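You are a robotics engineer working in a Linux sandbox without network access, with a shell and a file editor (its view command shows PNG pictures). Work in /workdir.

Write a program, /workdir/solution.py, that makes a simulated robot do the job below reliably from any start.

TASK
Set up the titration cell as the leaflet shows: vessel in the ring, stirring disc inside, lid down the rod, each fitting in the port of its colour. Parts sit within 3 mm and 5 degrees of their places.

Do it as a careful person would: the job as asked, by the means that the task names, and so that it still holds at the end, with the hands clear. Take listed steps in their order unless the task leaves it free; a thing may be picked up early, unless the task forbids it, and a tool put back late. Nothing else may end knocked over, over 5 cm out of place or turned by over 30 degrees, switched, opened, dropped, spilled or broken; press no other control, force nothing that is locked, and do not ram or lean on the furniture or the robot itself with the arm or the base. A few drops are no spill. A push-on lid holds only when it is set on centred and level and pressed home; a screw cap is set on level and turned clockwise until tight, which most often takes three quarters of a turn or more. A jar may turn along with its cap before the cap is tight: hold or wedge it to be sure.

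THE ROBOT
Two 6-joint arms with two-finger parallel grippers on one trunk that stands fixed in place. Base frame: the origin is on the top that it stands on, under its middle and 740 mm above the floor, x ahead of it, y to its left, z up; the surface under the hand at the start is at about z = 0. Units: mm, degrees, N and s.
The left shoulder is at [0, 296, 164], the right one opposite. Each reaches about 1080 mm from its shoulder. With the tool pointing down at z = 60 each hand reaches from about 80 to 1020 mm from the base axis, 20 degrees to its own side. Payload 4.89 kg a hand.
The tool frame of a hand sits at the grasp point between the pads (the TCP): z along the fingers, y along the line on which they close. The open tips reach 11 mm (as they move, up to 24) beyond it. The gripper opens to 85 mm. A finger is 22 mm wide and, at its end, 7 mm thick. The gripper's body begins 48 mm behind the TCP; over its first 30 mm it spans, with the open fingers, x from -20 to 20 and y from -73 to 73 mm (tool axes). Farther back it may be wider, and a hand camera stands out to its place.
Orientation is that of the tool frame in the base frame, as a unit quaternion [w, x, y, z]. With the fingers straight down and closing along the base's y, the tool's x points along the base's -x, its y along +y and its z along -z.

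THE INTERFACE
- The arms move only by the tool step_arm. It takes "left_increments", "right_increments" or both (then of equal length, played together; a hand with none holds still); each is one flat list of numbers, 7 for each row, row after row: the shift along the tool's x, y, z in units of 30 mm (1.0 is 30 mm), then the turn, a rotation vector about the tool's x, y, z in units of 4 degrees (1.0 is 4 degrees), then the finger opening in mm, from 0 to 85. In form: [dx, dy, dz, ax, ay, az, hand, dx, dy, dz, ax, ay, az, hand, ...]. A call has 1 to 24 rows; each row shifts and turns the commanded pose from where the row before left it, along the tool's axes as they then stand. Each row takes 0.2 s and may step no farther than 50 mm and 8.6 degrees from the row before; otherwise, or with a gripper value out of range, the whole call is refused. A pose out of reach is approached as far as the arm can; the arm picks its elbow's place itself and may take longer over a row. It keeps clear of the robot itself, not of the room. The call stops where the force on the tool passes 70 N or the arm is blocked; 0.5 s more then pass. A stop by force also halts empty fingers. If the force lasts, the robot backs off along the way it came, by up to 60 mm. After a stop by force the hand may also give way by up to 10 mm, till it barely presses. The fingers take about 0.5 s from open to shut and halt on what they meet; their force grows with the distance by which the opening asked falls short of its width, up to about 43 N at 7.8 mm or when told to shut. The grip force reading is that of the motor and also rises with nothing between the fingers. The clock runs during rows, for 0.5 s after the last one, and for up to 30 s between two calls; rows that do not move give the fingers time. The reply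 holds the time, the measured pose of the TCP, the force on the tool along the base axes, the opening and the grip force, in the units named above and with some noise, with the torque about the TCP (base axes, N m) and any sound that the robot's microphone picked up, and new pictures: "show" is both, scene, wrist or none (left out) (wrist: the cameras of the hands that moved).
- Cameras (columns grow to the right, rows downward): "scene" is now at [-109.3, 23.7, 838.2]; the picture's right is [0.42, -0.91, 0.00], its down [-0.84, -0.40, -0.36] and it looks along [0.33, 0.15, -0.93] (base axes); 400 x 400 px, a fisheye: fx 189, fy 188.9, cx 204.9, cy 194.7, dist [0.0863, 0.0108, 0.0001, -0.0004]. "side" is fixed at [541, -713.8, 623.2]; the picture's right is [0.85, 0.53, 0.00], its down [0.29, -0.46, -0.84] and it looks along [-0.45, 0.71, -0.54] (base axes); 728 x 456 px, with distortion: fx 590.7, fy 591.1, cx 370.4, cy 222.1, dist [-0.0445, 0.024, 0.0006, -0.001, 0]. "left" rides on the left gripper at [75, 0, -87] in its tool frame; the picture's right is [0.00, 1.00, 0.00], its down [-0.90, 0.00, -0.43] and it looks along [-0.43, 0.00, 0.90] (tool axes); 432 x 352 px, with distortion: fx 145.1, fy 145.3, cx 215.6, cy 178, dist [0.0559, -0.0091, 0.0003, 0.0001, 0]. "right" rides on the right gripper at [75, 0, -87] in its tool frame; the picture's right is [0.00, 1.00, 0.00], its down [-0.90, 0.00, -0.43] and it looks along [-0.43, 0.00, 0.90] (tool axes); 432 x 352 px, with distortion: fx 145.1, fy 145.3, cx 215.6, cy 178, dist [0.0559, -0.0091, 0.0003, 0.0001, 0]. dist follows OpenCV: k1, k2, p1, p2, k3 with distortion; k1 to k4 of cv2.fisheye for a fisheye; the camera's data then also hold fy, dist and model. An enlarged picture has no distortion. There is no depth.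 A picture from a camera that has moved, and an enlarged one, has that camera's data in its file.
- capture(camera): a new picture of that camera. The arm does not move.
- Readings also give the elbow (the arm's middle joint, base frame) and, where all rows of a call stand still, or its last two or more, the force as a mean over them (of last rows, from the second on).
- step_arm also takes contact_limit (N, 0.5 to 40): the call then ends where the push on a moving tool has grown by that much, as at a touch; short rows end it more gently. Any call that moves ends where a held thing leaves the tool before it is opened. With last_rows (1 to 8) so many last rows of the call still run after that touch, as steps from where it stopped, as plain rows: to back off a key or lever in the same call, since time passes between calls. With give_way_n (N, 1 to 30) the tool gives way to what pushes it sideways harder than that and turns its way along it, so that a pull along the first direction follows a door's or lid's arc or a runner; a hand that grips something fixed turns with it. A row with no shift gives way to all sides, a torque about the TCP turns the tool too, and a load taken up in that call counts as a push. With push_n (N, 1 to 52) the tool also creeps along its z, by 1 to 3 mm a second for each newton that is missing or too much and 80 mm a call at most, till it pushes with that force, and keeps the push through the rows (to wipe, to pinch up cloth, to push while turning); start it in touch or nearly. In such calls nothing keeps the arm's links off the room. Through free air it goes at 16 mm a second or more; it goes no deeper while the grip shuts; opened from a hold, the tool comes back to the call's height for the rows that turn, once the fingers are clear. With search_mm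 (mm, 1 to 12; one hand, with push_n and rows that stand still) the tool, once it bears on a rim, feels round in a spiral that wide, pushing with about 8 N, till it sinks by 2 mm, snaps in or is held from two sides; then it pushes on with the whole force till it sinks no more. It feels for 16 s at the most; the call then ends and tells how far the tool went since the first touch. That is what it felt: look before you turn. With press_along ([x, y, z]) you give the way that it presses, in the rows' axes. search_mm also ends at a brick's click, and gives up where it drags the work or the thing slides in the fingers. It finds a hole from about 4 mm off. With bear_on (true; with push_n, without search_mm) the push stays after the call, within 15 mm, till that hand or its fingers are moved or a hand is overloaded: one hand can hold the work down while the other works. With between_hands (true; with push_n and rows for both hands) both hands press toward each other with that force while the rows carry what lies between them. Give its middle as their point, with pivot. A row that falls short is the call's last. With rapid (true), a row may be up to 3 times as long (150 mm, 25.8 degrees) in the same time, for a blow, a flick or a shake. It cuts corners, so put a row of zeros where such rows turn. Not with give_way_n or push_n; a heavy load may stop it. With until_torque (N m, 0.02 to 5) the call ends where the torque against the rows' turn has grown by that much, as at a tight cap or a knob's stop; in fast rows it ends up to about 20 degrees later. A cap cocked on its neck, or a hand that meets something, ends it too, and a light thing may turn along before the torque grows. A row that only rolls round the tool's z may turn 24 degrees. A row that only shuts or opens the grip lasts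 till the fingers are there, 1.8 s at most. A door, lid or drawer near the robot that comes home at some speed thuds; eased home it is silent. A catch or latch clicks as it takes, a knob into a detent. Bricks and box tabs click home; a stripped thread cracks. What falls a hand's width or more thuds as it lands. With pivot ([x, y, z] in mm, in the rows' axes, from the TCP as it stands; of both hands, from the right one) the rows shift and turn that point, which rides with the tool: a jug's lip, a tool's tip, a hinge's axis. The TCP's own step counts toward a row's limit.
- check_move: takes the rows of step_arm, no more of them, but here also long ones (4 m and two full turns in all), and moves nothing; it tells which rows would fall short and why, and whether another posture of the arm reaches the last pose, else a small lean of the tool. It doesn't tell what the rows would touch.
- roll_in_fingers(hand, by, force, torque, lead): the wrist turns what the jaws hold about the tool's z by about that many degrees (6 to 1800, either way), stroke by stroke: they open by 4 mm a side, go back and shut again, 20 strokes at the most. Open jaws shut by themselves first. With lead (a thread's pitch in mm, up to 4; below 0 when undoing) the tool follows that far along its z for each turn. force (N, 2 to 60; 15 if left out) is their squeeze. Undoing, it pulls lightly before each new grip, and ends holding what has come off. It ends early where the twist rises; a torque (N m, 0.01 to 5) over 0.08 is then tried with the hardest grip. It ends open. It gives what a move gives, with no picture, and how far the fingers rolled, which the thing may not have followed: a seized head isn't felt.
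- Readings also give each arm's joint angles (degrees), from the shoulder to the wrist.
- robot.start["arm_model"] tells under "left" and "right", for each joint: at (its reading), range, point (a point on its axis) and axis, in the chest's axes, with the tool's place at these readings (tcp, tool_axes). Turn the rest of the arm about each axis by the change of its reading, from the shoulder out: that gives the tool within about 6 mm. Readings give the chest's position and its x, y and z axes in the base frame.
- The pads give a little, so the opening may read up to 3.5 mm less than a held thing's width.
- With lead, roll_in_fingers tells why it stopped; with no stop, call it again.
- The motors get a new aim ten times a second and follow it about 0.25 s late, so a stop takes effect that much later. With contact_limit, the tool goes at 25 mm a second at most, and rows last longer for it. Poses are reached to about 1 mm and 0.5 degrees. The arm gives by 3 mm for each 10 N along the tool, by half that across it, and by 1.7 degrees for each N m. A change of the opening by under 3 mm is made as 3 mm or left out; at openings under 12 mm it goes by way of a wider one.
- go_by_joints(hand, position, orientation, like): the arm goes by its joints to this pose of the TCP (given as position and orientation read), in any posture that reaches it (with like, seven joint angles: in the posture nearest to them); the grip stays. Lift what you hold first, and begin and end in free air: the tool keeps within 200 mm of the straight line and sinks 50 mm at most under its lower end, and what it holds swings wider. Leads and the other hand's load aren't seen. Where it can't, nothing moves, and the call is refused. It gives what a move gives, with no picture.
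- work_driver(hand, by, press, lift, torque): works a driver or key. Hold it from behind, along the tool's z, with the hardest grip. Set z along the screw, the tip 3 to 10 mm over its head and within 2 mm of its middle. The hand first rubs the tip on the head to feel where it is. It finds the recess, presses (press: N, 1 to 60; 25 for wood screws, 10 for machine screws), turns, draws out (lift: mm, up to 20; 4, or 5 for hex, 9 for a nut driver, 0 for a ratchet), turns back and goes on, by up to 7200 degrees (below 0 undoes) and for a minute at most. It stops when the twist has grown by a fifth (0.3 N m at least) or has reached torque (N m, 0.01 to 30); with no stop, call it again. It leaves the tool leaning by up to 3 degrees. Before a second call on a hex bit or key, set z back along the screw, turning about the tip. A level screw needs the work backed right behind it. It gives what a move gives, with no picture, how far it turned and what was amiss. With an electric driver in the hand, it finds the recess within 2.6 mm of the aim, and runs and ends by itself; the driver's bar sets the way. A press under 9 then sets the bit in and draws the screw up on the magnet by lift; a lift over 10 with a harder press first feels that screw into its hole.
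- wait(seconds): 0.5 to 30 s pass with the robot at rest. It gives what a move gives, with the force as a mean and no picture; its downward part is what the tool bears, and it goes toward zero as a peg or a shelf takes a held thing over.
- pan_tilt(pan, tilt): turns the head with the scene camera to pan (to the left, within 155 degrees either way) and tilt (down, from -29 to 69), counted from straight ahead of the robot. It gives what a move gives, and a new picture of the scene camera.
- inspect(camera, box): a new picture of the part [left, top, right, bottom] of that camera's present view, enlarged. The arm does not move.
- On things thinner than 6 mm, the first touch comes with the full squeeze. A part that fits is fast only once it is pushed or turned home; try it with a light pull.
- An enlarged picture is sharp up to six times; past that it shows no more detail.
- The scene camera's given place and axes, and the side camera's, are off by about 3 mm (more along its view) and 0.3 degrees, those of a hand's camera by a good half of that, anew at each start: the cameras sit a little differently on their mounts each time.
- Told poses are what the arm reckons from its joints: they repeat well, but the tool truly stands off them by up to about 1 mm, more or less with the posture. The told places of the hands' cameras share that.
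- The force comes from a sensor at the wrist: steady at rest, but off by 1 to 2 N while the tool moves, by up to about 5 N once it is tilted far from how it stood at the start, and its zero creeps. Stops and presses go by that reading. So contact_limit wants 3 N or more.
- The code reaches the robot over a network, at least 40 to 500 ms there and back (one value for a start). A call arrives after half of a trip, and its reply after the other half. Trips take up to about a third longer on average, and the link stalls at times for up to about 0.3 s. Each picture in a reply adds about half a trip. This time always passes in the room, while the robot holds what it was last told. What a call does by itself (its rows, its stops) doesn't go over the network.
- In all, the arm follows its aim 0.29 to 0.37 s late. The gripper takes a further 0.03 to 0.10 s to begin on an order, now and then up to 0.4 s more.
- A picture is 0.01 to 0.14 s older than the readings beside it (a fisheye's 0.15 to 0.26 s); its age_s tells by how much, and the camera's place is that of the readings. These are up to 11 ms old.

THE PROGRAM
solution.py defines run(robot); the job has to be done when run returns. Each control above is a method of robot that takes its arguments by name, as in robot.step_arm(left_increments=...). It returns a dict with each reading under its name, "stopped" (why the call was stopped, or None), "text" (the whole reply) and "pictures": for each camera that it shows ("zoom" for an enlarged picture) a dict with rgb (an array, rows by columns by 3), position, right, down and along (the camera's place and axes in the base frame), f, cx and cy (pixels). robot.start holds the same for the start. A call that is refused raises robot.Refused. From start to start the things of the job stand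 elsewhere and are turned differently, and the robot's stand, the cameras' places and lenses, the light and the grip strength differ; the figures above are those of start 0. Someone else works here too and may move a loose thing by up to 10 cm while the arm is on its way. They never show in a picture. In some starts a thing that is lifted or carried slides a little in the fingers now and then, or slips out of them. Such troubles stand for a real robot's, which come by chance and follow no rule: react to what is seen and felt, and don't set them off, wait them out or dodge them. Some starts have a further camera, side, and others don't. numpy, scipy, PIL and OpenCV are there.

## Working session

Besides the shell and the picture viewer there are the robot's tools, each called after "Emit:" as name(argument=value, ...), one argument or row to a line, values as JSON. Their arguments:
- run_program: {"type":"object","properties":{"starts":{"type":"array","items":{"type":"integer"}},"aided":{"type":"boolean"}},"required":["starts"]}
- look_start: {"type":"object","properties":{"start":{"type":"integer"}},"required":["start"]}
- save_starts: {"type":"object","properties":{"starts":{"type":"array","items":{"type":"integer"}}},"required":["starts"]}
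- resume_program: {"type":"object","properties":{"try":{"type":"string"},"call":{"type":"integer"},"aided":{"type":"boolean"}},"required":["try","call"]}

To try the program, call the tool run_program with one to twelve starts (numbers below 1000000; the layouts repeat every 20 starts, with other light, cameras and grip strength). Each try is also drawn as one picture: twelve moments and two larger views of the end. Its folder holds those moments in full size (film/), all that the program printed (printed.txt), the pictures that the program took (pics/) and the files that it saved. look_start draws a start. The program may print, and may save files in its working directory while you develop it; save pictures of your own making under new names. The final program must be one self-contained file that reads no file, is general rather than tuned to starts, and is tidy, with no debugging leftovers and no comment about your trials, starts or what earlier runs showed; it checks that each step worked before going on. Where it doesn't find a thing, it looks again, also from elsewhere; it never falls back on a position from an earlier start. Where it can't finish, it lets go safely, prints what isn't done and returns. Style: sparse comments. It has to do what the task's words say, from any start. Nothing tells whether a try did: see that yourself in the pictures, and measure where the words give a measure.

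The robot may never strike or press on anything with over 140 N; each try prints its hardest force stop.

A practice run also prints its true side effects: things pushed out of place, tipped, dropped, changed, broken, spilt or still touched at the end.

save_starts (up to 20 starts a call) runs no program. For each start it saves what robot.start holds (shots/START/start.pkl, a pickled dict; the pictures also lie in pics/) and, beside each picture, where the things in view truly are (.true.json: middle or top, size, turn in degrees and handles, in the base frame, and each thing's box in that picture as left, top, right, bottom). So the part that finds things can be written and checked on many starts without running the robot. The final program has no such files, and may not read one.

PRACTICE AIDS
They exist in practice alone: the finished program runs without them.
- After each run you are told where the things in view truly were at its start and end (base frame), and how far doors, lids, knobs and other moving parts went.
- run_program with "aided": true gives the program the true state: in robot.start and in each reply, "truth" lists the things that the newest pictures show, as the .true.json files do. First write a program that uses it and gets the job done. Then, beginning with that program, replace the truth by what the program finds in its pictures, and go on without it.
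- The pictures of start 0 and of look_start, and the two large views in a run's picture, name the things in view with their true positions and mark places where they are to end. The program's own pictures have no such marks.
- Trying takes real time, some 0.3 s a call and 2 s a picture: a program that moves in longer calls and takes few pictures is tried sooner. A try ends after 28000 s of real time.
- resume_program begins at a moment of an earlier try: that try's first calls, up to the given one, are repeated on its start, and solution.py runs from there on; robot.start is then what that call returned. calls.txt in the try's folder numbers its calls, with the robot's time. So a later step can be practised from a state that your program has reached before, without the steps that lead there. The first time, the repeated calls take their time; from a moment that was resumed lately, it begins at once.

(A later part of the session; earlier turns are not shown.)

```bash
cd /workdir && cat src/b_shapes.py src/c_vision.py
```

```text
# ------------------------------------------------------------------ models

class Shape:
    """A thing made of upright cylinders (x, y, radius, bottom, top), in its own frame.

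    rings are the circles (x, y, radius, z) that show as edges, paint lists
    (colour, points, weight), and hiders are other things' cylinders that stand in the way.
    A hollow thing has a mouth (radius, z) through which its inside shows.
    """

    def __init__(self, walls, rings, paint, middle, hiders=(), mouth=None):
        self.walls, self.rings, self.paint = list(walls), list(rings), list(paint)
        self.middle, self.hiders, self.mouth = np.array(middle, float), list(hiders), mouth
        loops = [circle(r, z, int(12 + 1.5 * r), x, y) for x, y, r, z in self.rings]
        self.edges = np.vstack(loops)
        self.tangents = np.vstack([unit(np.cross(UP, loop - loop.mean(0))) for loop in loops])
        self.skin = np.vstack([circle(r, z, int(8 + r), x, y) for x, y, r, z0, z1 in self.walls
                               for z in np.linspace(z0, z1, 2 + int((z1 - z0) / 6))])

    def behind(self, hiders):
        hiders = self.hiders + list(hiders)
        return Shape(self.walls, self.rings, self.paint, self.middle, hiders, self.mouth)

    def shifted(self, by):
        dx, dy, dz = by
        return Shape([(x + dx, y + dy, r, z0 + dz, z1 + dz) for x, y, r, z0, z1 in self.walls],
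                     [(x + dx, y + dy, r, z + dz) for x, y, r, z in self.rings],
                     [(colour, np.add(spots, by), weight) for colour, spots, weight in self.paint],
                     self.middle + by)

    def outline(self, eye):
        """Points and tangents of the edges that can be seen from the eye."""
        points, tangents = [self.edges], [self.tangents]
        for x, y, r, z0, z1 in self.walls:
            away = np.hypot(eye[0] - x, eye[1] - y)
            if away > 1.2 * r and z1 - z0 > 5:
                z = np.linspace(z0 + 1.5, z1 - 1.5, 2 + int((z1 - z0) / 4))
                for side in (-1, 1):
                    a = np.arctan2(eye[1] - y, eye[0] - x) + side * np.arccos(r / away)
                    points.append(np.outer(z, UP) + (x + r * np.cos(a), y + r * np.sin(a), 0))
                    tangents.append(np.tile(UP, (len(z), 1)))
        points, tangents = np.vstack(points), np.vstack(tangents)
        keep = ~self.hides(points, eye)
        return points[keep], tangents[keep]

    def hides(self, points, eye):
        hidden = np.zeros(len(points), bool)
        way = eye - points
        flat = (way[:, :2] ** 2).sum(1) + 1e-9
        for x, y, r, z0, z1 in self.walls + self.hiders:
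            a, b = ((z - points[:, 2]) / (way[:, 2] + 1e-9) for z in (z0 + 0.2, z1 - 0.2))
            first, last = np.maximum(np.minimum(a, b), 0), np.minimum(np.maximum(a, b), 1)
            start = points[:, :2] - (x, y)
            t = np.clip(-(start * way[:, :2]).sum(1) / flat, first, last)
            hidden |= (first < last) & (norm(start + t[:, None] * way[:, :2], axis=1) < r - 0.2)
        if self.mouth and eye[2] > self.mouth[1]:
            r, z = self.mouth
            outlets = points + way * (z - points[:, 2:]) / way[:, 2:]
            hidden &= norm([points[:, :2], outlets[:, :2]], axis=2).max(0) > r + 0.2
        return hidden


def lathe(walls, rings, paint, middle, mouth=None):
    return Shape([(0, 0) + wall for wall in walls], [(0, 0) + ring for ring in rings], paint,
                 (0, 0, middle), mouth=mouth)


def fitting(colour, walls, rings, painted):
    radius = walls[0][0]
    inner = np.vstack([circle(0.7 * radius, z, 6) for z in painted])
    outer = circle(2.2 * radius, painted[0], 12)
    return lathe(walls, rings, [(colour, inner, 1.4), (colour, outer, -1)], walls[0][2] / 2)


def finger_reach(opening):
    """How far the finger tips reach beyond the TCP."""
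    return 24 - 57 * (1 - np.sqrt(1 - (opening / 114 - 0.1) ** 2))


def hand_boxes(opening):
    """Boxes (low corner, high corner) around the hand in its tool frame; the camera's last."""
    h, tip = opening / 2, finger_reach(opening)
    finger = [((-11, h, tip - 38), (11, h + 8, tip)),
              ((-13.5, h + 5, tip - 42), (13.5, h + 14, tip - 18)),
              ((-14, h, tip - 56), (14, min(h + 32, 73), tip - 42)),
              ((-20, min(h, 12), -48), (20, min(h + 45, 73), tip - 56))]
    both = [box for a, b in finger for box in ((a, b), ((a[0], -b[1], a[2]), (b[0], -a[1], b[2])))]
    body = [((-20, -73, -78), (20, 73, -48)), ((-42, -62, -280), (42, 62, -78))]
    return np.array(both + body + [((38, -25, -112), (98, 25, -68))], float)


class Part:
    """A part with the way to hold it and its seat in the stand's frame.

    It is pinched across its width at a height on its axis, with the tips overlap beyond
    that point, and let go by opening slack wider. It travels entry from the mouth of
    its seat to the seat, the last drop of that on its own.
    """

    def __init__(self, name, shape, width, pinch, overlap, seat, entry, slack=8, drop=0):
        self.name, self.shape, self.seat = name, shape, pose(seat)
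        self.width, self.pinch, self.overlap = width, pinch, overlap
        self.entry, self.slack, self.drop = entry, slack, drop
        self.gape = min(85, width + 14 + width // 5)
        self.top, self.head = shape.edges[:, 2].max(), np.mean(shape.walls[0][3:]) * UP
        self.socketed = shape.behind([(0, 0, 40, -70, 0)])
        self.shaded = Shape(shape.walls, shape.rings, [], shape.middle, mouth=shape.mouth)
        ends = [wall[3:] for wall in shape.walls if abs(2 * wall[2] - width) < 2.5]
        self.waist = np.outer(np.arange(np.min(ends), np.max(ends), 0.5), UP)

    def hold(self, turn, lean):
        """The tool's pose in the part's frame."""
        return (rise(self.pinch) @ spin(turn) @ pitch(180 + lean)
                @ rise(self.overlap - finger_reach(self.width)))

    def bite(self, held):
        """The length along which the pads bear on it."""
        x, _, z = apply(held, self.waist).T
        return 0.5 * np.sum((np.abs(x) < 10.5) & (np.abs(z - finger_reach(self.width) + 19) < 17.5))


# The stand's frame lies on the table under the ring's middle, with y towards the rod.
ROD, ROD_TOP, STAND_TOP, RIM_TOP, LID_TOP = 66.0, 160.0, 46.0, 126.0, 138.0
RACK_TOP, TRAY_TOP = 74.0, 8.0
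PORTS = {'red': (-12.5, -12.5), 'yellow': (12.5, -12.5),
         'blue': (-12.5, 12.5), 'green': (12.5, 12.5)}

STAND = Shape(
    walls=[(0, 0, 38, STAND_TOP, 61), (0, ROD, 5, STAND_TOP, ROD_TOP - 1.5)],
    rings=[(0, 0, 38, 61), (0, 0, 38, STAND_TOP), (0, 0, 32.7, 61),
           (0, ROD, 3.5, ROD_TOP), (0, ROD, 5, STAND_TOP)],
    paint=[('teal', circle(35.3, 61, 16), 0.9), ('teal', circle(47, 50, 12), -0.7),
           ('light', [(x, y, STAND_TOP) for x in (-38, -22, 22, 38) for y in (58, 74)], 0.8),
           ('light', [(x, y, STAND_TOP) for x in (-38, -22, 22, 38) for y in (-68, -80)], -0.8)],
    middle=(0, 0, 61))
STAND_BASE = np.array([(x, y, z) for x in range(-50, 51, 10) for y in range(-56, 85, 10)
                       for z in (10, 22, 34, STAND_TOP) if z == STAND_TOP or abs(x) == 50
                       or y in (-56, 84)])

VESSEL = Part('vessel', lathe(
    [(30, 0.5, 80)], [(30, 80), (27, 79), (30, 0.5), (26.85, 4)],
    [('glass', np.vstack([circle(12, 70, 6), circle(26, 78, 16), circle(20, 30, 8)]), 1.4),
     ('glass', circle(44, 70, 16), -0.7)], 45, mouth=(27, 80)),
    width=60, pinch=63, overlap=16, seat=(0, 0, STAND_TOP), entry=15, slack=22)
DISC = Part('stirring disc', lathe(
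    [(11, 1, 9), (10, 0, 10)], [(10, 10), (11, 9), (11, 6), (11, 4), (11, 1), (10, 0)],
    [('light', np.vstack([circle(6, 10, 6), circle(6, 0, 6)]), 3.5),
     ('light', circle(19, 5, 12), -3.5)], 5),
    width=22, pinch=5, overlap=6, seat=(0, 0, 50), entry=RIM_TOP - 50, slack=3.5, drop=56)
LID = Part('lid', Shape(
    [(0, 0, 35, -12, -0.3), (0, ROD, 12, -12, 7.7), (0, 0, 26, -19, -15)],
    [xy + (r, 0) for xy in PORTS.values() for r in (10.87, 6.4)]
    + [(0, 0, 35, -0.3), (0, ROD, 12, 7.7), (0, ROD, 5.45, 7.7)],
    [(colour, circle(8.6, 0, 8, *xy), 0.3) for colour, xy in PORTS.items()],
    (0, 0, -6)).shifted((0, -ROD, 0)),
    width=24, pinch=-2, overlap=9, seat=(0, ROD, LID_TOP), entry=34)
PLUG = Part('septum plug', fitting(
    'red', [(7.8, 0, 17.8), (5, -13, 0)],
    [(7.8, 0), (7.5, 17.8), (4.1, 18.1), (5, -13)], (16, 11, 6)),
    width=16, pinch=11, overlap=8, seat=PORTS['red'] + (LID_TOP,), entry=14)
TIP = Part('dosing tip', fitting(
    'yellow', [(6.9, 0, 31.5), (2.9, 31.5, 35.4), (5, -16, 0), (1.9, -56.5, -17)],
    [(6.9, 0.7), (6.9, 31.5), (2.9, 35.4), (5, -16), (1.9, -56.5)], (28, 19, 10)),
    width=14, pinch=21, overlap=9, seat=PORTS['yellow'] + (LID_TOP,), entry=58)
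ELECTRODE = Part('platinum electrode', fitting(
    'blue', [(7.5, 0, 44), (4, 44, 50), (4.7, -57, 0)],
    [(7.5, 0), (7.5, 44), (3.7, 49.6), (4.7, -57)], (40, 24, 8)),
    width=15, pinch=34, overlap=10, seat=PORTS['blue'] + (LID_TOP,), entry=61)
TUBE = Part('drying tube', fitting(
    'green', [(8.3, 58, 69.5), (8, 0, 58), (5, -14.5, 0)],
    [(8, 0), (8, 11.3), (8.3, 58), (8.3, 69.5), (6.5, 71.6), (5, -14.5)], (70, 63, 5)),
    width=17, pinch=58, overlap=12, seat=PORTS['green'] + (LID_TOP,), entry=16)
FITTINGS = [PLUG, TIP, ELECTRODE, TUBE]
PARTS = [VESSEL, DISC, LID] + FITTINGS


# ------------------------------------------------------------------ vision

HUES = {'red': (4, 16), 'yellow': (42, 14), 'green': (128, 30), 'teal': (187, 16),
        'blue': (221, 12), 'tray': (207, 22)}


def camera_pose(picture):
    axes = np.array([picture[k] for k in ('right', 'down', 'along')], float)
    return pose(picture['position'], turn_of(axes.T))


class View:
    """An undistorted picture, with its camera and the hand and load in front of it."""

    def __init__(self, picture, arm):
        self.told = camera_pose(picture)
        self.camera = self.told @ arm.correction
        self.f = picture['f']
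        self.centre = np.array([picture['cx'], picture['cy']])
        self.rgb = cv2.GaussianBlur(picture['rgb'].astype(np.float32), (0, 0), 0.8)
        self.white, self.tool, self.opening = arm.white, arm.tool, arm.opening
        self.load = (arm.part.shaded, arm.tool @ arm.held) if arm.part else None
        self.maps = {}

    def project(self, points):
        c = apply(inv(self.camera), points)
        return c[..., :2] / np.maximum(c[..., 2:], 1.0) * self.f + self.centre

    def inside(self, uv, margin=3):
        rows, columns = self.rgb.shape[:2]
        return ((uv > margin) & (uv < (columns - 1 - margin, rows - 1 - margin))).all(-1)

    def normals(self, points, tangents):
        t = unit(self.project(points + 0.05 * tangents) - self.project(points))
        return np.stack([t[..., 1], -t[..., 0]], -1)

    def scale(self, T):
        return self.f / max(apply(inv(self.camera), T[:3, 3])[2], 1.0)

    def sample(self, name, uv, blur=0):
        blur = int(round(blur))
        if (name, blur) not in self.maps:
            image = self.maps.get((name, 0))
            if image is None:
                image = self.maps[name, 0] = self.make_map(name).astype(np.float32)
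            if blur:
                self.maps[name, blur] = cv2.GaussianBlur(image, (0, 0), blur)
        return cv2.remap(self.maps[name, blur], uv.astype(np.float32), None, cv2.INTER_LINEAR)

    def make_map(self, name):
        if name == 'rgb':
            return self.rgb
        if name == 'edge':
            gx, gy = (cv2.Sobel(self.rgb, -1, i, 1 - i, scale=0.125) for i in (1, 0))
            xx, yy, xy = (gx * gx).sum(2), (gy * gy).sum(2), (gx * gy).sum(2)
            floor = 6 * np.median(xx + yy) + 3
            return np.dstack([xx - yy, 2 * xy]) / (xx + yy + floor)[..., None]
        rgb = self.rgb / self.white
        if name == 'light':
            return rgb.min(2) / np.percentile(rgb.max(2), 90)
        r, g, b = rgb.transpose(2, 0, 1)
        level = rgb.max(2) + 30
        if name == 'glass':
            return np.clip(((g - 0.45 * r - 0.55 * b) / level - 0.008) / 0.025, 0, 1)
        u, v = r - (g + b) / 2, (g - b) * 0.866
        chroma = np.hypot(u, v) / level
        hue, width = HUES[name]
        off = np.abs(wrap(np.degrees(np.arctan2(v, u)) - hue))
        return np.clip(2 * (1 - off / width) + 0.5, 0, 1) * np.clip((chroma - 0.04) / 0.11, 0, 1)

    def past_hand(self, points):
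        """Which points the hand does not hide."""
        back = inv(self.tool)
        start = apply(back, self.camera[:3, 3])
        way = apply(back, points) - start
        low, high = hand_boxes(self.opening)[:-1].transpose(1, 0, 2)
        a, b = ((side - start) / (way[:, None] + 1e-9) for side in (low, high))
        enter, leave = np.minimum(a, b).max(2), np.maximum(a, b).min(2)
        return ~((enter < leave) & (leave > 0) & (enter < 0.99)).any(1)

    def past_load(self, points):
        if not self.load:
            return np.ones(len(points), bool)
        shape, back = self.load[0], inv(self.load[1])
        return ~shape.hides(apply(back, points), apply(back, self.camera[:3, 3]))

    def outline(self, shape, T):
        """The points and tangents of the shape's edges that this view should show."""
        points, tangents = shape.outline(apply(inv(T), self.camera[:3, 3]))
        points, tangents = apply(T, points), tangents @ T[:3, :3].T
        keep = self.past_hand(points)
        if self.load and self.load[0] is not shape:
            keep &= self.past_load(points)
        return points[keep], tangents[keep]

    def shows(self, shape, T):
        return len(self.outline(shape, T)[0]) > 0.3 * len(shape.edges)

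    def edge_support(self, uv, normals, blur):
        e = self.sample('edge', uv, blur)
        nx, ny = normals[..., 0], normals[..., 1]
        return e[..., 0] * (nx * nx - ny * ny) + e[..., 1] * 2 * nx * ny

    def nearest_edges(self, uv, normals, reach):
        """Distance along each normal to the best edge, and how far to trust it."""
        t = np.arange(-2 * reach - 1, 2 * reach + 1.1, 0.5)
        profile = self.sample('rgb', uv[:, None] + t[:, None] * normals[:, None])
        slope = norm(profile[:, 2:] - profile[:, :-2], axis=2)
        a, b, c = slope[:, :-2], slope[:, 1:-1], slope[:, 2:]
        merit = np.sqrt(b) * ((b >= a) & (b >= c)) * np.exp(-0.5 * (t[2:-2] / reach) ** 2)
        k, i = np.arange(len(uv)), merit.argmax(1)
        a, b, c = a[k, i], b[k, i], c[k, i]
        offset = t[i + 2] + np.clip(0.25 * (a - c) / np.minimum(a - 2 * b + c, -1e-6), -0.5, 0.5)
        trust = self.edge_support((uv + offset[:, None] * normals)[None], normals, 0)[0]
        valid = (merit[k, i] > 0) & self.inside(uv, 2 * reach + 2)
        return offset, valid * np.clip(trust, 0, 1) ** 2


def match(shape, T, views, turns=None, shifts=None, blur=0.0):
    """How well outline and paint agree with the views, for T moved in each of the given ways."""
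    if turns is None:
        turns, shifts = np.eye(3)[None], np.zeros((1, 3))

    def pixels(view, points):
        return view.project(points @ turns.transpose(0, 2, 1) + shifts[:, None])

    def mean(samples, full):
        samples = np.hstack([np.zeros((len(shifts), 0))] + samples)
        return samples.sum(1) / max(samples.shape[1], 0.25 * full * len(views))

    edges, paint = [], np.zeros(len(shifts))
    for view in views:
        points, tangents = view.outline(shape, T)
        if len(points):
            edges.append(view.edge_support(pixels(view, points), view.normals(points, tangents),
                                           blur * view.scale(T)))
    for colour, spots, weight in shape.paint:
        spots = apply(T, spots)
        shown = [(view, spots[view.past_load(spots)]) for view in views]
        paint += weight * mean([view.sample(colour, pixels(view, points), blur * view.scale(T) / 2)
                                for view, points in shown if len(points)], len(spots))
    return mean(edges, len(shape.edges)), paint


def motions(frame, deltas):
    """Shifts and turns (rows of six) along and about the axes of a frame, as rigid motions."""
    axes, pivot = frame[:3, :3], frame[:3, 3]
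    turns = Rotation.from_rotvec(deltas[:, 3:] @ axes.T, degrees=True).as_matrix()
    return turns, pivot + deltas[:, :3] @ axes.T - turns @ pivot


def moved_by(T, frame, delta):
    return frame @ pose(delta[:3], delta[3:]) @ inv(frame) @ T


def search(shape, T, views, frame, spread, count=400, rounds=7):
    """Cross-entropy search for the best match around T."""
    random = np.random.default_rng(0)
    spread = np.array(spread, float)
    total, root = np.zeros(6), np.diag(spread)
    for _ in range(rounds):
        steps = random.standard_normal((count, 6)) @ root
        steps[0] = 0
        sigma = steps.std(0)
        blur = np.clip(0.3 * sigma[:3].max(), 0.2, 2.0)
        edge, paint = match(shape, T, views, *motions(frame, steps), blur=blur)
        far = (((total + steps) / (spread + 1e-6)) ** 2).sum(1)
        best = steps[np.argsort(-(edge * (1 + blur) + 0.5 * paint - 0.002 * far))[:count // 25]]
        step = (best.mean(0) + best[0]) / 2
        T, total = moved_by(T, frame, step), total + step
        root = np.linalg.qr(np.vstack([(best - step) / np.sqrt(len(best)), 0.3 * root]), mode='r')
    return T


def refine(shape, T, views, frame, spread, start=None, mount=None):
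    """Least-squares fit of the outline to the edges; with mount, of the camera's seat too."""
    prior = np.r_[np.array(spread, float), np.zeros(6) if mount is None else mount] + 1e-4
    total = np.zeros(12)
    if start is not None:
        gone = inv(frame) @ T @ inv(start) @ frame
        total[:6] = np.r_[gone[:3, 3], turn_of(gone)]
    wide = [] if mount is None else [9, 9, 7, 7, 5, 5, 4]
    for reach in wide + [3, 3, 2, 2, 1.5, 1.5, 1.2, 1.2]:
        H, g = np.diag(prior ** -2), -total / prior ** 2
        for view in views:
            points, tangents = view.outline(shape, T)
            if not len(points):
                continue
            uv, normals = view.project(points), view.normals(points, tangents)
            offset, weight = view.nearest_edges(uv, normals, reach)
            weight = weight / (1 + (2 * offset / reach) ** 2)
            c = apply(inv(view.camera), points)
            pull = np.c_[normals, -(normals * c[:, :2]).sum(1) / c[:, 2]] * view.f / c[:, 2:]
            along = pull @ view.camera[:3, :3].T @ frame[:3, :3]
            about = np.radians(np.cross(apply(inv(frame), points), along))
            J = np.c_[along, about, -pull, -np.radians(np.cross(c, pull))]
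            H += J.T @ (J * weight[:, None])
            g += J.T @ (offset * weight)
        step = np.linalg.solve(H, g)
        T, total = moved_by(T, frame, step[:6]), total + step
        if mount is not None:
            for view in views:
                view.camera = view.camera @ pose(step[6:9], step[9:])
    return T


def fit(shape, T, views, spread, frame=None):
    """The best pose near T and its grade. The spread is in the frame's axes."""
    if frame is None:
        frame = pose(apply(T, shape.middle))
    found = search(shape, T, views, frame, spread)
    found = refine(shape, found, views, frame, spread, start=T)
    return found, grade(shape, found, views)


def grade(shape, T, views):
    edge, paint = match(shape, T, views)
    return float(edge[0] * (np.clip(paint[0] / 0.7, 0, 1) if shape.paint else 1))


def candidates(shape, rests, views, allowed, keep=6):
    """The best matches anywhere on the table, for a thing in one of its resting poses."""
    steps = np.arange(-24, 24, 3.0)
    shifts = np.array([(x, y, 0) for x in steps for y in steps])
    turns = np.tile(np.eye(3), (len(shifts), 1, 1))
    tiles = np.array([(x, y, 0) for x in range(60, 680, 48) for y in range(-640, 660, 48)], float)
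    found = []
    for rest in rests:
        colour, spots, _ = shape.paint[0]
        key = apply(rest, spots[0]) + tiles[:, None] + shifts
        pixels = [view.project(key) for view in views]
        shown = np.array([view.inside(uv) for view, uv in zip(views, pixels)]).mean(2) > 0.3
        for i in np.flatnonzero(shown.sum(0) >= min(2, len(views))):
            seen = [(view, uv[i:i + 1]) for view, uv, ok in zip(views, pixels, shown[:, i]) if ok]
            if np.mean([v.sample(colour, uv, 1) for v, uv in seen], 0).max() < 0.45:
                continue
            T = pose(tiles[i]) @ rest
            edge, paint = match(shape, T, [view for view, _ in seen], turns, shifts, blur=1.5)
            value = (np.maximum(edge, 0) + 0.1) * paint * allowed(apply(T, shape.middle) + shifts)
            found.append((value.max(), pose(shifts[value.argmax()]) @ T))
    chosen = []
    for value, T in sorted(found, key=lambda f: -f[0]):
        near = sum(norm(apply(T, shape.middle) - apply(U, shape.middle)) < 25 for U in chosen)
        if value > 0 and near < 2 and len(chosen) < keep:
            chosen.append(T)
    return chosen


def bright_spots(views, height, spared):
    """Places lighter than their surroundings, but for so many sixteenths of these; best first."""
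    places = grid(np.arange(60, 600, 2.5), np.arange(-600, 600, 2.5), height)
    steps = circle(8, 0, 16)[:, :2].round().astype(int)
    total = count = 0
    for view in views:
        uv = view.project(places)
        light, shown = view.sample('light', uv, 1), view.inside(uv, 16)
        around = np.sort([np.roll(light, step, (0, 1)) for step in steps], 0)[-1 - spared]
        total, count = total + shown * np.tanh(3 * (light / (around + 0.01) - 1)), count + shown
    score = cv2.GaussianBlur(total / np.maximum(count, 2), (0, 0), 1.5)
    score, places = score[12:-12, 12:-12], places[12:-12, 12:-12]
    peaks = (score > 0.2) & (score == cv2.dilate(score, np.ones((15, 15))))
    return places[peaks][np.argsort(-score[peaks])]


def coloured_spots(views, colour, screen, T):
    """Places of this colour, up to the rack's height and not behind the screen at T; best first."""
    xs, ys = np.arange(100, 560, 3.0), np.arange(-560, 560, 3.0)
    places = np.vstack([grid(xs, ys, z) for z in np.arange(8, RACK_TOP + 12, 7.0)])
    samples = np.array([view.sample(colour, view.project(places), 3) for view in views])
    some = samples.max(0) > 0.2
    places, samples = places[some], samples[:, some]
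    shown = np.array([view.inside(view.project(places))
                      & ~screen.hides(apply(inv(T), places), apply(inv(T), view.camera[:3, 3]))
                      for view in views])
    score = (shown * samples).sum(0) / (shown.sum(0) + 1)
    spots = []
    while score.max(initial=0) > 0.1 and len(spots) < 3:
        spots.append(places[score.argmax()])
        score[norm(places[:, :2] - spots[-1][:2], axis=1) < 30] = 0
    return spots


def on_tray(place, reach, step, views, margin=0):
    """Points on the tray's top round a place, with so much bare tray about each."""
    steps = np.arange(-reach, reach + 1, step)
    points = grid(place[0] + steps, place[1] + steps, TRAY_TOP).reshape(-1, 3)
    about = points[:, None] + np.vstack([circle(margin, 0, 12), circle(margin / 2, 0, 6)])
    seen = np.max([view.sample('tray', view.project(about), 1) for view in views], 0)
    return points[seen.min(1) > 0.35]


def best_fit(shape, guesses, views, spread):
    return max((fit(shape, T, views, spread) for T in guesses), key=lambda found: found[1])


def showing(views, point):
    return [view for view in views if view.inside(view.project(point), 12)] or views


def best_heading(shape, T, views):
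    turned = [T @ spin(angle) for angle in range(0, 360, 2)]
    return max(turned, key=lambda T: np.dot((1, 0.25), match(shape, T, views, blur=0.7))[0])
```

```bash
cd /workdir && cat src/d_arm.py; cat dev/hook.py; cat dev/sum.py; cat dev/ed.py
```

```text
# -------------------------------------------------------------------- arms

DOWN = pitch(180)
ROLL_LIMIT = 160
YIELD_PER_NEWTON = 0.3
LENS_PLACE = (75, 0, -87)
WRIST, WRIST_ASIDE = (0, 0, -242), 133
FAR_SHOULDER = (30, -340)   # where the parked right arm is in the left one's way
BLIND_SWING = 12    # how far outward an arm may turn without knowing what stands by its foot
FINEST = 4          # pixels to the mm; the models are not finer than that


def clearance(tool, opening, points):
    """The least distance between the hand and the points."""
    low, high = hand_boxes(opening).transpose(1, 0, 2)
    local = apply(inv(tool), points)[:, None]
    outside = np.maximum(low - local, local - high)
    return (norm(np.maximum(outside, 0), axis=2) + np.minimum(outside.max(2), 0)).min(initial=99)


def lowest_of_hand(tool, opening):
    return tool[2, 3] + (hand_boxes(opening) * tool[2, :3]).min(1).sum(1).min()


class Arm:
    """An arm with its gripper and camera. aim is the pose commanded, tool the one measured.

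    While it holds a part, held is that part's pose in the tool frame.
    """

    def __init__(self, robot, side):
        self.robot, self.side = robot, side
        self.sign = 1 if side == 'left' else -1
        self.foot = np.array(robot.start['arm_model'][side]['point'][0][:2])
        self.read(robot.start)
        self.aim, self.grip = self.tool, 85.0
        self.lens = robot.start['pictures'][side]
        self.mount = inv(self.tool) @ camera_pose(self.lens)
        self.correction, self.white = np.eye(4), np.ones(3, np.float32)
        self.offsets, self.swing_limit = [], BLIND_SWING
        self.part = self.held = None

    def read(self, reply):
        w, x, y, z = reply[self.side + '_orientation']
        self.tool = pose(reply[self.side + '_position'],
                         Rotation.from_quat([x, y, z, w]).as_rotvec(degrees=True))
        self.opening = reply[self.side + '_opening']
        self.force = np.array(reply[self.side + '_wrist_force'])

    def wrist_offset(self, T):
        return apply(T, WRIST)[:2] - self.foot

    def swing_at(self, T):
        """How far the arm is turned outward on its foot with the tool at T."""
        x, y = self.wrist_offset(T)
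        aside = np.arcsin(min(1, WRIST_ASIDE / np.hypot(x, y)))
        return np.degrees(self.sign * np.arctan2(y, x) + aside)

    def roll_at(self, T):
        """The last joint's angle with the tool at T."""
        axis = np.cross(T[:3, 2], spin(self.sign * self.swing_at(T))[:3, 1])
        return np.degrees(np.arctan2(-self.sign * axis @ T[:3, 1], -axis @ T[:3, 0]))

    def mind(self, points):
        """Limits the swing so that the shoulder, which juts out inward, stays off the points."""
        x, y = (points[:, :2] - self.foot).T
        girth = np.sqrt(80 ** 2 - np.clip(164 - points[:, 2], 0, 80) ** 2)
        away = np.maximum(np.hypot(x, y), 81)
        limits = 90 + np.degrees(self.sign * np.arctan2(y, x) - np.arcsin(girth / away))
        in_sweep = (girth > 0) & (away < np.hypot(220, girth))
        self.swing_limit = max(BLIND_SWING, limits[in_sweep].min(initial=62) - 2)

    def eased(self, T):
        """T, shifted to keep off both shoulders and within the arm's swing and reach."""
        apart = T[:2, 3] - np.multiply(FAR_SHOULDER, (1, self.sign))
        T = pose((*unit(apart) * max(0, 250 - norm(apart)), 0)) @ T
        inward = -self.sign * spin(self.sign * self.swing_limit)[:2, 1]
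        offset = self.wrist_offset(T)
        wrist = offset + inward * max(0, WRIST_ASIDE - inward @ offset)
        return pose((*unit(wrist) * np.clip(norm(wrist), 220, 780) - offset, 0)) @ T

    def upright(self, place, roll):
        """Fingers down at about this place, with the last joint at about this angle."""
        T = self.eased(pose(place) @ DOWN)
        return T @ spin(self.sign * (self.roll_at(T) - roll))

    def path(self, start, goal, pace, turn_pace=8.3):
        """Poses along a straight line, rolling the way round that the last joint allows."""
        shift = goal[:3, 3] - start[:3, 3]
        swing = unit(np.cross(start[:3, 2], goal[:3, 2])) * angle_between(start[:3, 2], goal[:3, 2])

        def on_the_way(share, twist):
            T = pose(turn=share * swing) @ start @ spin(share * twist)
            T[:3, 3] = start[:3, 3] + share * shift
            return T

        unrolled = on_the_way(1, 0)
        twist = heading_of(inv(unrolled) @ goal)
        roll = self.roll_at(start)
        roll += wrap(self.roll_at(unrolled) - roll) - self.sign * twist
        if abs(roll) > 180:
            twist += 360 * self.sign * np.sign(roll)
        count = 1 + int(max(norm(shift) / pace, np.hypot(twist, norm(swing)) / turn_pace))
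        return [on_the_way(i / count, twist) for i in range(count + 1)]

    def rows(self, start, goal, *paces):
        poses = self.path(start, goal, *paces)
        steps = [inv(a) @ b for a, b in zip(poses, poses[1:])]
        return [[*step[:3, 3] / 30, *turn_of(step) / 4, self.grip] for step in steps]

    def increments(self, rows):
        return {self.side + '_increments': [float(value) for row in rows for value in row]}

    def play(self, rows, **options):
        for first in range(0, len(rows), 24):
            reply = self.robot.step_arm(**self.increments(rows[first:first + 24]), **options)
            self.read(reply)
            if reply['stopped']:
                break
        return reply['stopped']

    def rest(self, count):
        return [[0] * 6 + [self.grip]] * count

    def reaches(self, *poses):
        path = (self.aim,) + poses
        rows = [row for a, b in zip(path, path[1:]) for row in self.rows(a, b, 200, 60)]
        return 'every row is in reach' in self.robot.check_move(**self.increments(rows))['text']

    def go(self, goal, pace=40, touch=None):
        """Moves to the goal. With touch (N) it stops at a contact, and tells whether it did."""
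        options = {'contact_limit': touch} if touch else {}
        for _ in range(2):
            stopped = self.play(self.rows(self.aim, goal, pace) + self.rest(1), **options)
            miss = inv(goal) @ self.tool
            arrived = not stopped and norm(miss[:3, 3]) < 4 and norm(turn_of(miss)) < 3
            loaded = not stopped and norm(self.force) > 6
            if loaded:
                self.aim = goal
            elif arrived:
                self.aim = goal @ pose(0.3 * miss[:3, 3], 0.3 * turn_of(miss))
            else:
                self.aim = self.tool
            self.check_load()
            if arrived or (touch and (stopped or loaded)):
                return not arrived
            if stopped or loaded:
                break
        raise Trouble(f'the {self.side} arm did not get where it was going')

    def rock(self, motion, dwell=0):
        """Gives the load a motion in its own frame, in three rows, and takes it straight back."""
        far = self.aim @ self.held @ motion @ inv(self.held)
        paces = 50, norm(turn_of(motion)) / 2.5
        there, back = self.rows(self.aim, far, *paces), self.rows(far, self.aim, *paces)
        if self.play(there + self.rest(dwell) + back + self.rest(2)):
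            self.aim = self.tool
            self.check_load()
            raise Trouble(f'the {self.side} arm was stopped')

    def press(self, force, search=0):
        """Pushes straight down, feeling round for a hole if asked to, and eases off again."""
        options = {'search_mm': search} if search else {}
        self.play(self.rest(5), push_n=force, press_along=(-self.tool[2, :3]).tolist(), **options)
        self.aim = self.tool
        if not search:
            self.aim = rise(-YIELD_PER_NEWTON * force) @ self.tool
            self.go(self.tool)
        self.check_load()

        self.grip = float(opening)
        self.play(self.rest(2))

    def take(self, part, T):
        self.set_grip(part.width + 5)
        held = inv(self.tool) @ T
        held[1, 3] = 0
        self.set_grip(0)
        if abs(self.opening - part.width + 0.7) > 3:
            self.set_grip(part.gape)
            raise Trouble('the fingers did not close on it')
        self.part, self.held = part, held

    def release(self, opening):
        self.part = self.held = None
        self.set_grip(opening)

    def check_load(self):
        if self.part and self.opening < self.part.width - 5:
            self.release(self.part.gape)
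            raise Trouble('it slipped out of the fingers')

    def lowest(self, T):
        """The height of the lowest point of hand and load with the tool at T."""
        load = apply(T @ self.held, self.part.shape.skin)[:, 2] if self.part else []
        return min([lowest_of_hand(T, 0), *load])

    def picture(self, points):
        """An enlarged picture that shows these points."""
        lens = self.lens
        c = apply(inv(self.tool @ self.mount), points)
        rays = np.clip(c / np.maximum(c[:, 2:], 1.0), -1.5, 1.5)
        rays[:, 2] = 1
        matrix = np.array([[lens['f'], 0, lens['cx']], [0, lens['f'], lens['cy']], [0, 0, 1]])
        uv = cv2.projectPoints(rays, np.zeros(3), np.zeros(3), matrix, lens['dist'])[0][:, 0]
        size = np.array(lens['rgb'].shape[1::-1])
        zoom = min(6, FINEST * c[:, 2].mean() / lens['f'])
        margin = np.maximum(10, (size / zoom - np.ptp(uv, axis=0)) / 2)
        low = np.clip(uv.min(0) - margin, 0, size - 40)
        high = np.clip(uv.max(0) + margin, low + 40, size)
        box = [int(value) for value in (*low, *high)]
        picture = self.robot.inspect(camera=self.side, box=box)['pictures']['zoom']
        # The told places of camera and tool differ by a steady offset; the tool's counts.
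        self.offsets.append(picture['position'] - apply(self.tool, LENS_PLACE))
        return dict(picture, position=picture['position'] - np.median(self.offsets, 0))

    def view(self, shape, T):
        return View(self.picture(apply(T, shape.skin)), self)




# ---- development logging (not part of the final program)
import pickle as _pickle, sys as _sys, time as _time, traceback as _tb
np.set_printoptions(precision=1, suppress=True, linewidth=170)
_LOG = {'views': [], 'fits': []}
_STATE = {'truth': {}, 'time': 0, 'n': 0, 'calls': 0}
def _vec(T): return np.r_[T[:3, 3], turn_of(T)]
_print, _TXT = print, open('log.txt', 'w')
def _say(*a): _print(f"[{_STATE['calls']:3d} {_STATE['time']:5.0f}]", *a, file=_TXT, flush=True)
def print(*a): _print(*a); _print(*a, file=_TXT, flush=True)
_view_init = View.__init__
def _init(self, picture, arm):
    _view_init(self, picture, arm)
    self.raw = picture['rgb']; self.n = len(_LOG['views'])
    _LOG['views'].append(dict(picture={k: v for k, v in picture.items() if k != 'rgb'}, png=cv2.imencode('.png', picture['rgb'])[1],
        correction=arm.correction, white=arm.white, tool=arm.tool, opening=arm.opening, part=arm.part and arm.part.name, held=arm.held,
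        side=arm.side, caller=[f.name for f in _tb.extract_stack()[-6:-1]], call=_STATE['calls']))
View.__init__ = _init
_fit = fit
def fit(shape, T, views, spread, frame=None):
    F, g = _fit(shape, T, views, spread, frame)
    who = _sys._getframe(1)
    while who.f_code.co_name.startswith('<') or who.f_code.co_name in ('best_fit', 'fit_standing'): who = who.f_back
    name = who.f_code.co_name
    _LOG['fits'].append(dict(who=name, shape=(shape.walls, shape.rings, shape.paint, shape.middle, shape.hiders, shape.mouth), T0=T, T=F, g=g, spread=spread, frame=frame,
        views=[v.n for v in views], cameras=[v.camera for v in views], load=[bool(v.load and v.load[0] is shape) for v in views]))
    d = inv(frame) @ F @ inv(T) @ frame if frame is not None else None
    if name == 'sight_load' and who.f_back.f_code.co_name == 'coax_disc': pass
    elif name not in ('scan', 'cell_guesses', 'calibrate', 'offset_from_seat', 'disc_in', '_disc_in', 'fit_disc', 'fit_fallen') and not (name == 'locate' and shape is DISC.shaded):
        _say(f"  fit#{len(_LOG['fits'])-1} {name} v{[v.n for v in views]} g{g:.2f}", 'at', F[:3, 3], f'tilt {tilt_of(F):.1f} hd {heading_of(F):.1f}', 'moved',
             _vec(d) if d is not None else apply(F, shape.middle) - apply(T, shape.middle))
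    return F, g
def _wrap(cls, name, show):
    old = getattr(cls, name)
    def new(self, *a, **k):
        t = _time.process_time()
        r = old(self, *a, **k)
        s = show(self, r, *a, **k)
        if s is not None: _say(name, s, f'({_time.process_time()-t:.1f}s)')
        return r
    setattr(cls, name, new)
_wrap(Job, 'calibrate', lambda s, r, arm: f'{arm.side} {_vec(arm.correction).round(2).tolist()} cell {_vec(s.cell)}')
_wrap(Job, 'scan', lambda s, r, part, views, fallen: f'{part.name} {fallen} ' + ' '.join(f"{T[:3,3]} g{([f['g'] for f in _LOG['fits'] if f['T'] is T]+[0])[0]:.2f}" for T in r))
_wrap(Job, 'locate', lambda s, r, part: f'{part.name} {_vec(s.sightings[part][0])} g{max(f["g"] for f in _LOG["fits"] if f["views"] == [v.n for v in r[1]]):.2f} #{len(_LOG["fits"])-1}')
_wrap(Job, 'plan_grasp', lambda s, r, arm, part, tray: 'NONE' if r is None else f'{part.name} bite {part.bite(inv(r) @ s.sightings[part][0])} tool {r[:3,3]} tilt {angle_between(r[:3,2],-UP):.0f} lean {angle_between(r[:3,2],-s.sightings[part][0][:3,2]):.0f} roll {arm.roll_at(r):.0f} swing {arm.swing_at(r):.0f}/{arm.swing_limit:.0f}')
_wrap(Job, 'lower', lambda s, r, arm, part, goal: f'{part.name} left {r:.1f} xy {arm.tool[:2,3]-goal[:2,3]} F {_STATE.get(arm.side)}')
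_wrap(Job, 'offset_from_seat', lambda s, r, arm, part: f'{part.name} {None if r is None else _vec(r)} g{max(f["g"] for f in _LOG["fits"][-7:] if f["who"] in ("offset_from_seat", "disc_in")):.2f} #{len(_LOG["fits"])-1}')
_wrap(Arm, 'take', lambda s, r, part, T: f'{part.name} opening {s.opening} held {_vec(s.held)}')
_wrap(Arm, 'play', lambda s, r, rows, **k: f'{r[:70].replace("the force on the tool changed by as much","TOUCH")} {({a: b for a, b in k.items() if a != "press_along"})} at {s.tool[:3,3]} F {_STATE.get(s.side)}' if r else None)
_wrap(Job, 'plan_tipping', lambda s, r, arm: f'lift {r[1]} roll {arm.roll_at(r[0]):.0f} dir {r[0][:3,2]}')
_wrap(Arm, 'rock', lambda s, r, far, dwell=0: f'{norm(turn_of(far)):.1f} dwell {dwell} from {_STATE.get("disc")}')
_disc_in = disc_in
def disc_in(*a):
    o = _disc_in(*a); _STATE['disc'] = (None if o is None else o[:3, 3], round(max(f['g'] for f in _LOG['fits'][-7:]), 2), len(_LOG['views']) - 1); return o
_wrap(Job, 'coax_disc', lambda s, r, arm: f'{_STATE.get("disc")}')
_wrap(Job, 'easiest', lambda s, r, arm, *a: f'{r[-1][:3,3]} tilt {angle_between(r[-1][:3,2],-UP):.0f} roll {arm.roll_at(r[-1]):.0f}')
_wrap(Job, 'free_spot', lambda s, r, arm: str(r))
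_wrap(Arm, 'release', lambda s, r, o: f'{o} -> {s.opening}')
_wrap(Arm, 'reaches', lambda s, r, *p: None if r else _STATE['text'][:200].replace('\n', ' '))
_wrap(Arm, '__init__', lambda s, r, *a: _STATE.setdefault('arms', []).append(s))
class _Spy:
    def __init__(self, robot): self._robot = robot; self.start = robot.start; self.Refused = robot.Refused
    def __getattr__(self, name):
        def call(**k):
            if _STATE['time'] > 1300 + _STATE.setdefault('t0', self.start.get('time', 0)): raise SystemError('dev time limit')
            r = getattr(self._robot, name)(**k)
            _STATE['calls'] += 1; _STATE['time'] = r.get('time', _STATE['time']); _STATE['text'] = r.get('text')
            for side in ('left', 'right'):
                if side + '_wrist_force' in r: _STATE[side] = r[side + '_wrist_force']
            for line in (r.get('text') or '').split('\n'):
                if line.startswith(('sound', 'heard')): _say('SOUND', line)
                if 'out of reach' in line and name == 'step_arm': _say('SHORT', line[:170])
            t = r.get('truth')
            if t:
                for x in (t['things'] if isinstance(t, dict) else t):
                    c = np.array(x['centre'], float); tag = 'base'
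                    for arm in _STATE.get('arms', []):
                        if arm.part and arm.part.name in x['name'] and arm.side + '_position' in r:
                            w, i, j, k_ = r[arm.side + '_orientation']
                            c = Rotation.from_quat([i, j, k_, w]).inv().apply(c - r[arm.side + '_position']); tag = 'HAND'
                        elif arm.part and arm.part.name in x['name']: tag = None
                    if tag is None: continue
                    old = _STATE['truth'].get(x['name'])
                    if old is None or old[2] != tag or norm(old[0] - c) > 1.6 or abs(old[1] - x['tilt']) > 1.5:
                        if old is not None: _say('      truth', x['name'], tag, c, x['yaw'], x['tilt'])
                        _STATE['truth'][x['name']] = (c, x['tilt'], tag)
            return r
        return call
_run = run
def run(robot):
    try: _run(_Spy(robot))
    except SystemError as e: print(e)
    finally:
        _pickle.dump(_LOG, open('log.pkl', 'wb'))
        print('views', len(_LOG['views']), 'cpu', round(_time.process_time()))
"""sum.py RUN...: short account of runs"""
import sys,glob,re
for a in sys.argv[1:]:
  for d in sorted(glob.glob(f'runs/{a}*')):
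    print('==',d)
    for l in open((glob.glob(d+'/log.txt') or [d+'/printed.txt'])[0]):
        l=l.rstrip()
        if not l.startswith('[') or 'SOUND' in l: print('  !!',l[:200])
        elif any(w in l for w in (' offset_from_seat ',' lower ',' coax_disc ',' plan_tipping ')): print('  ',re.sub(r' \(\d.*s\)$','',l)[:150])
def sub(f,a,b):
    s=open(f).read(); assert s.count(a)==1,(f,a,s.count(a)); open(f,'w').write(s.replace(a,b))
def between(f,a,b,new):
    s=open(f).read(); assert s.count(a)==1,(f,a); i=s.index(a); j=s.index(b,i+len(a)); open(f,'w').write(s[:i]+new+s[j:])
A,B,C,D,J,H='src/a_head.py','src/b_shapes.py','src/c_vision.py','src/d_arm.py','src/e_job.py','dev/hook.py'
```

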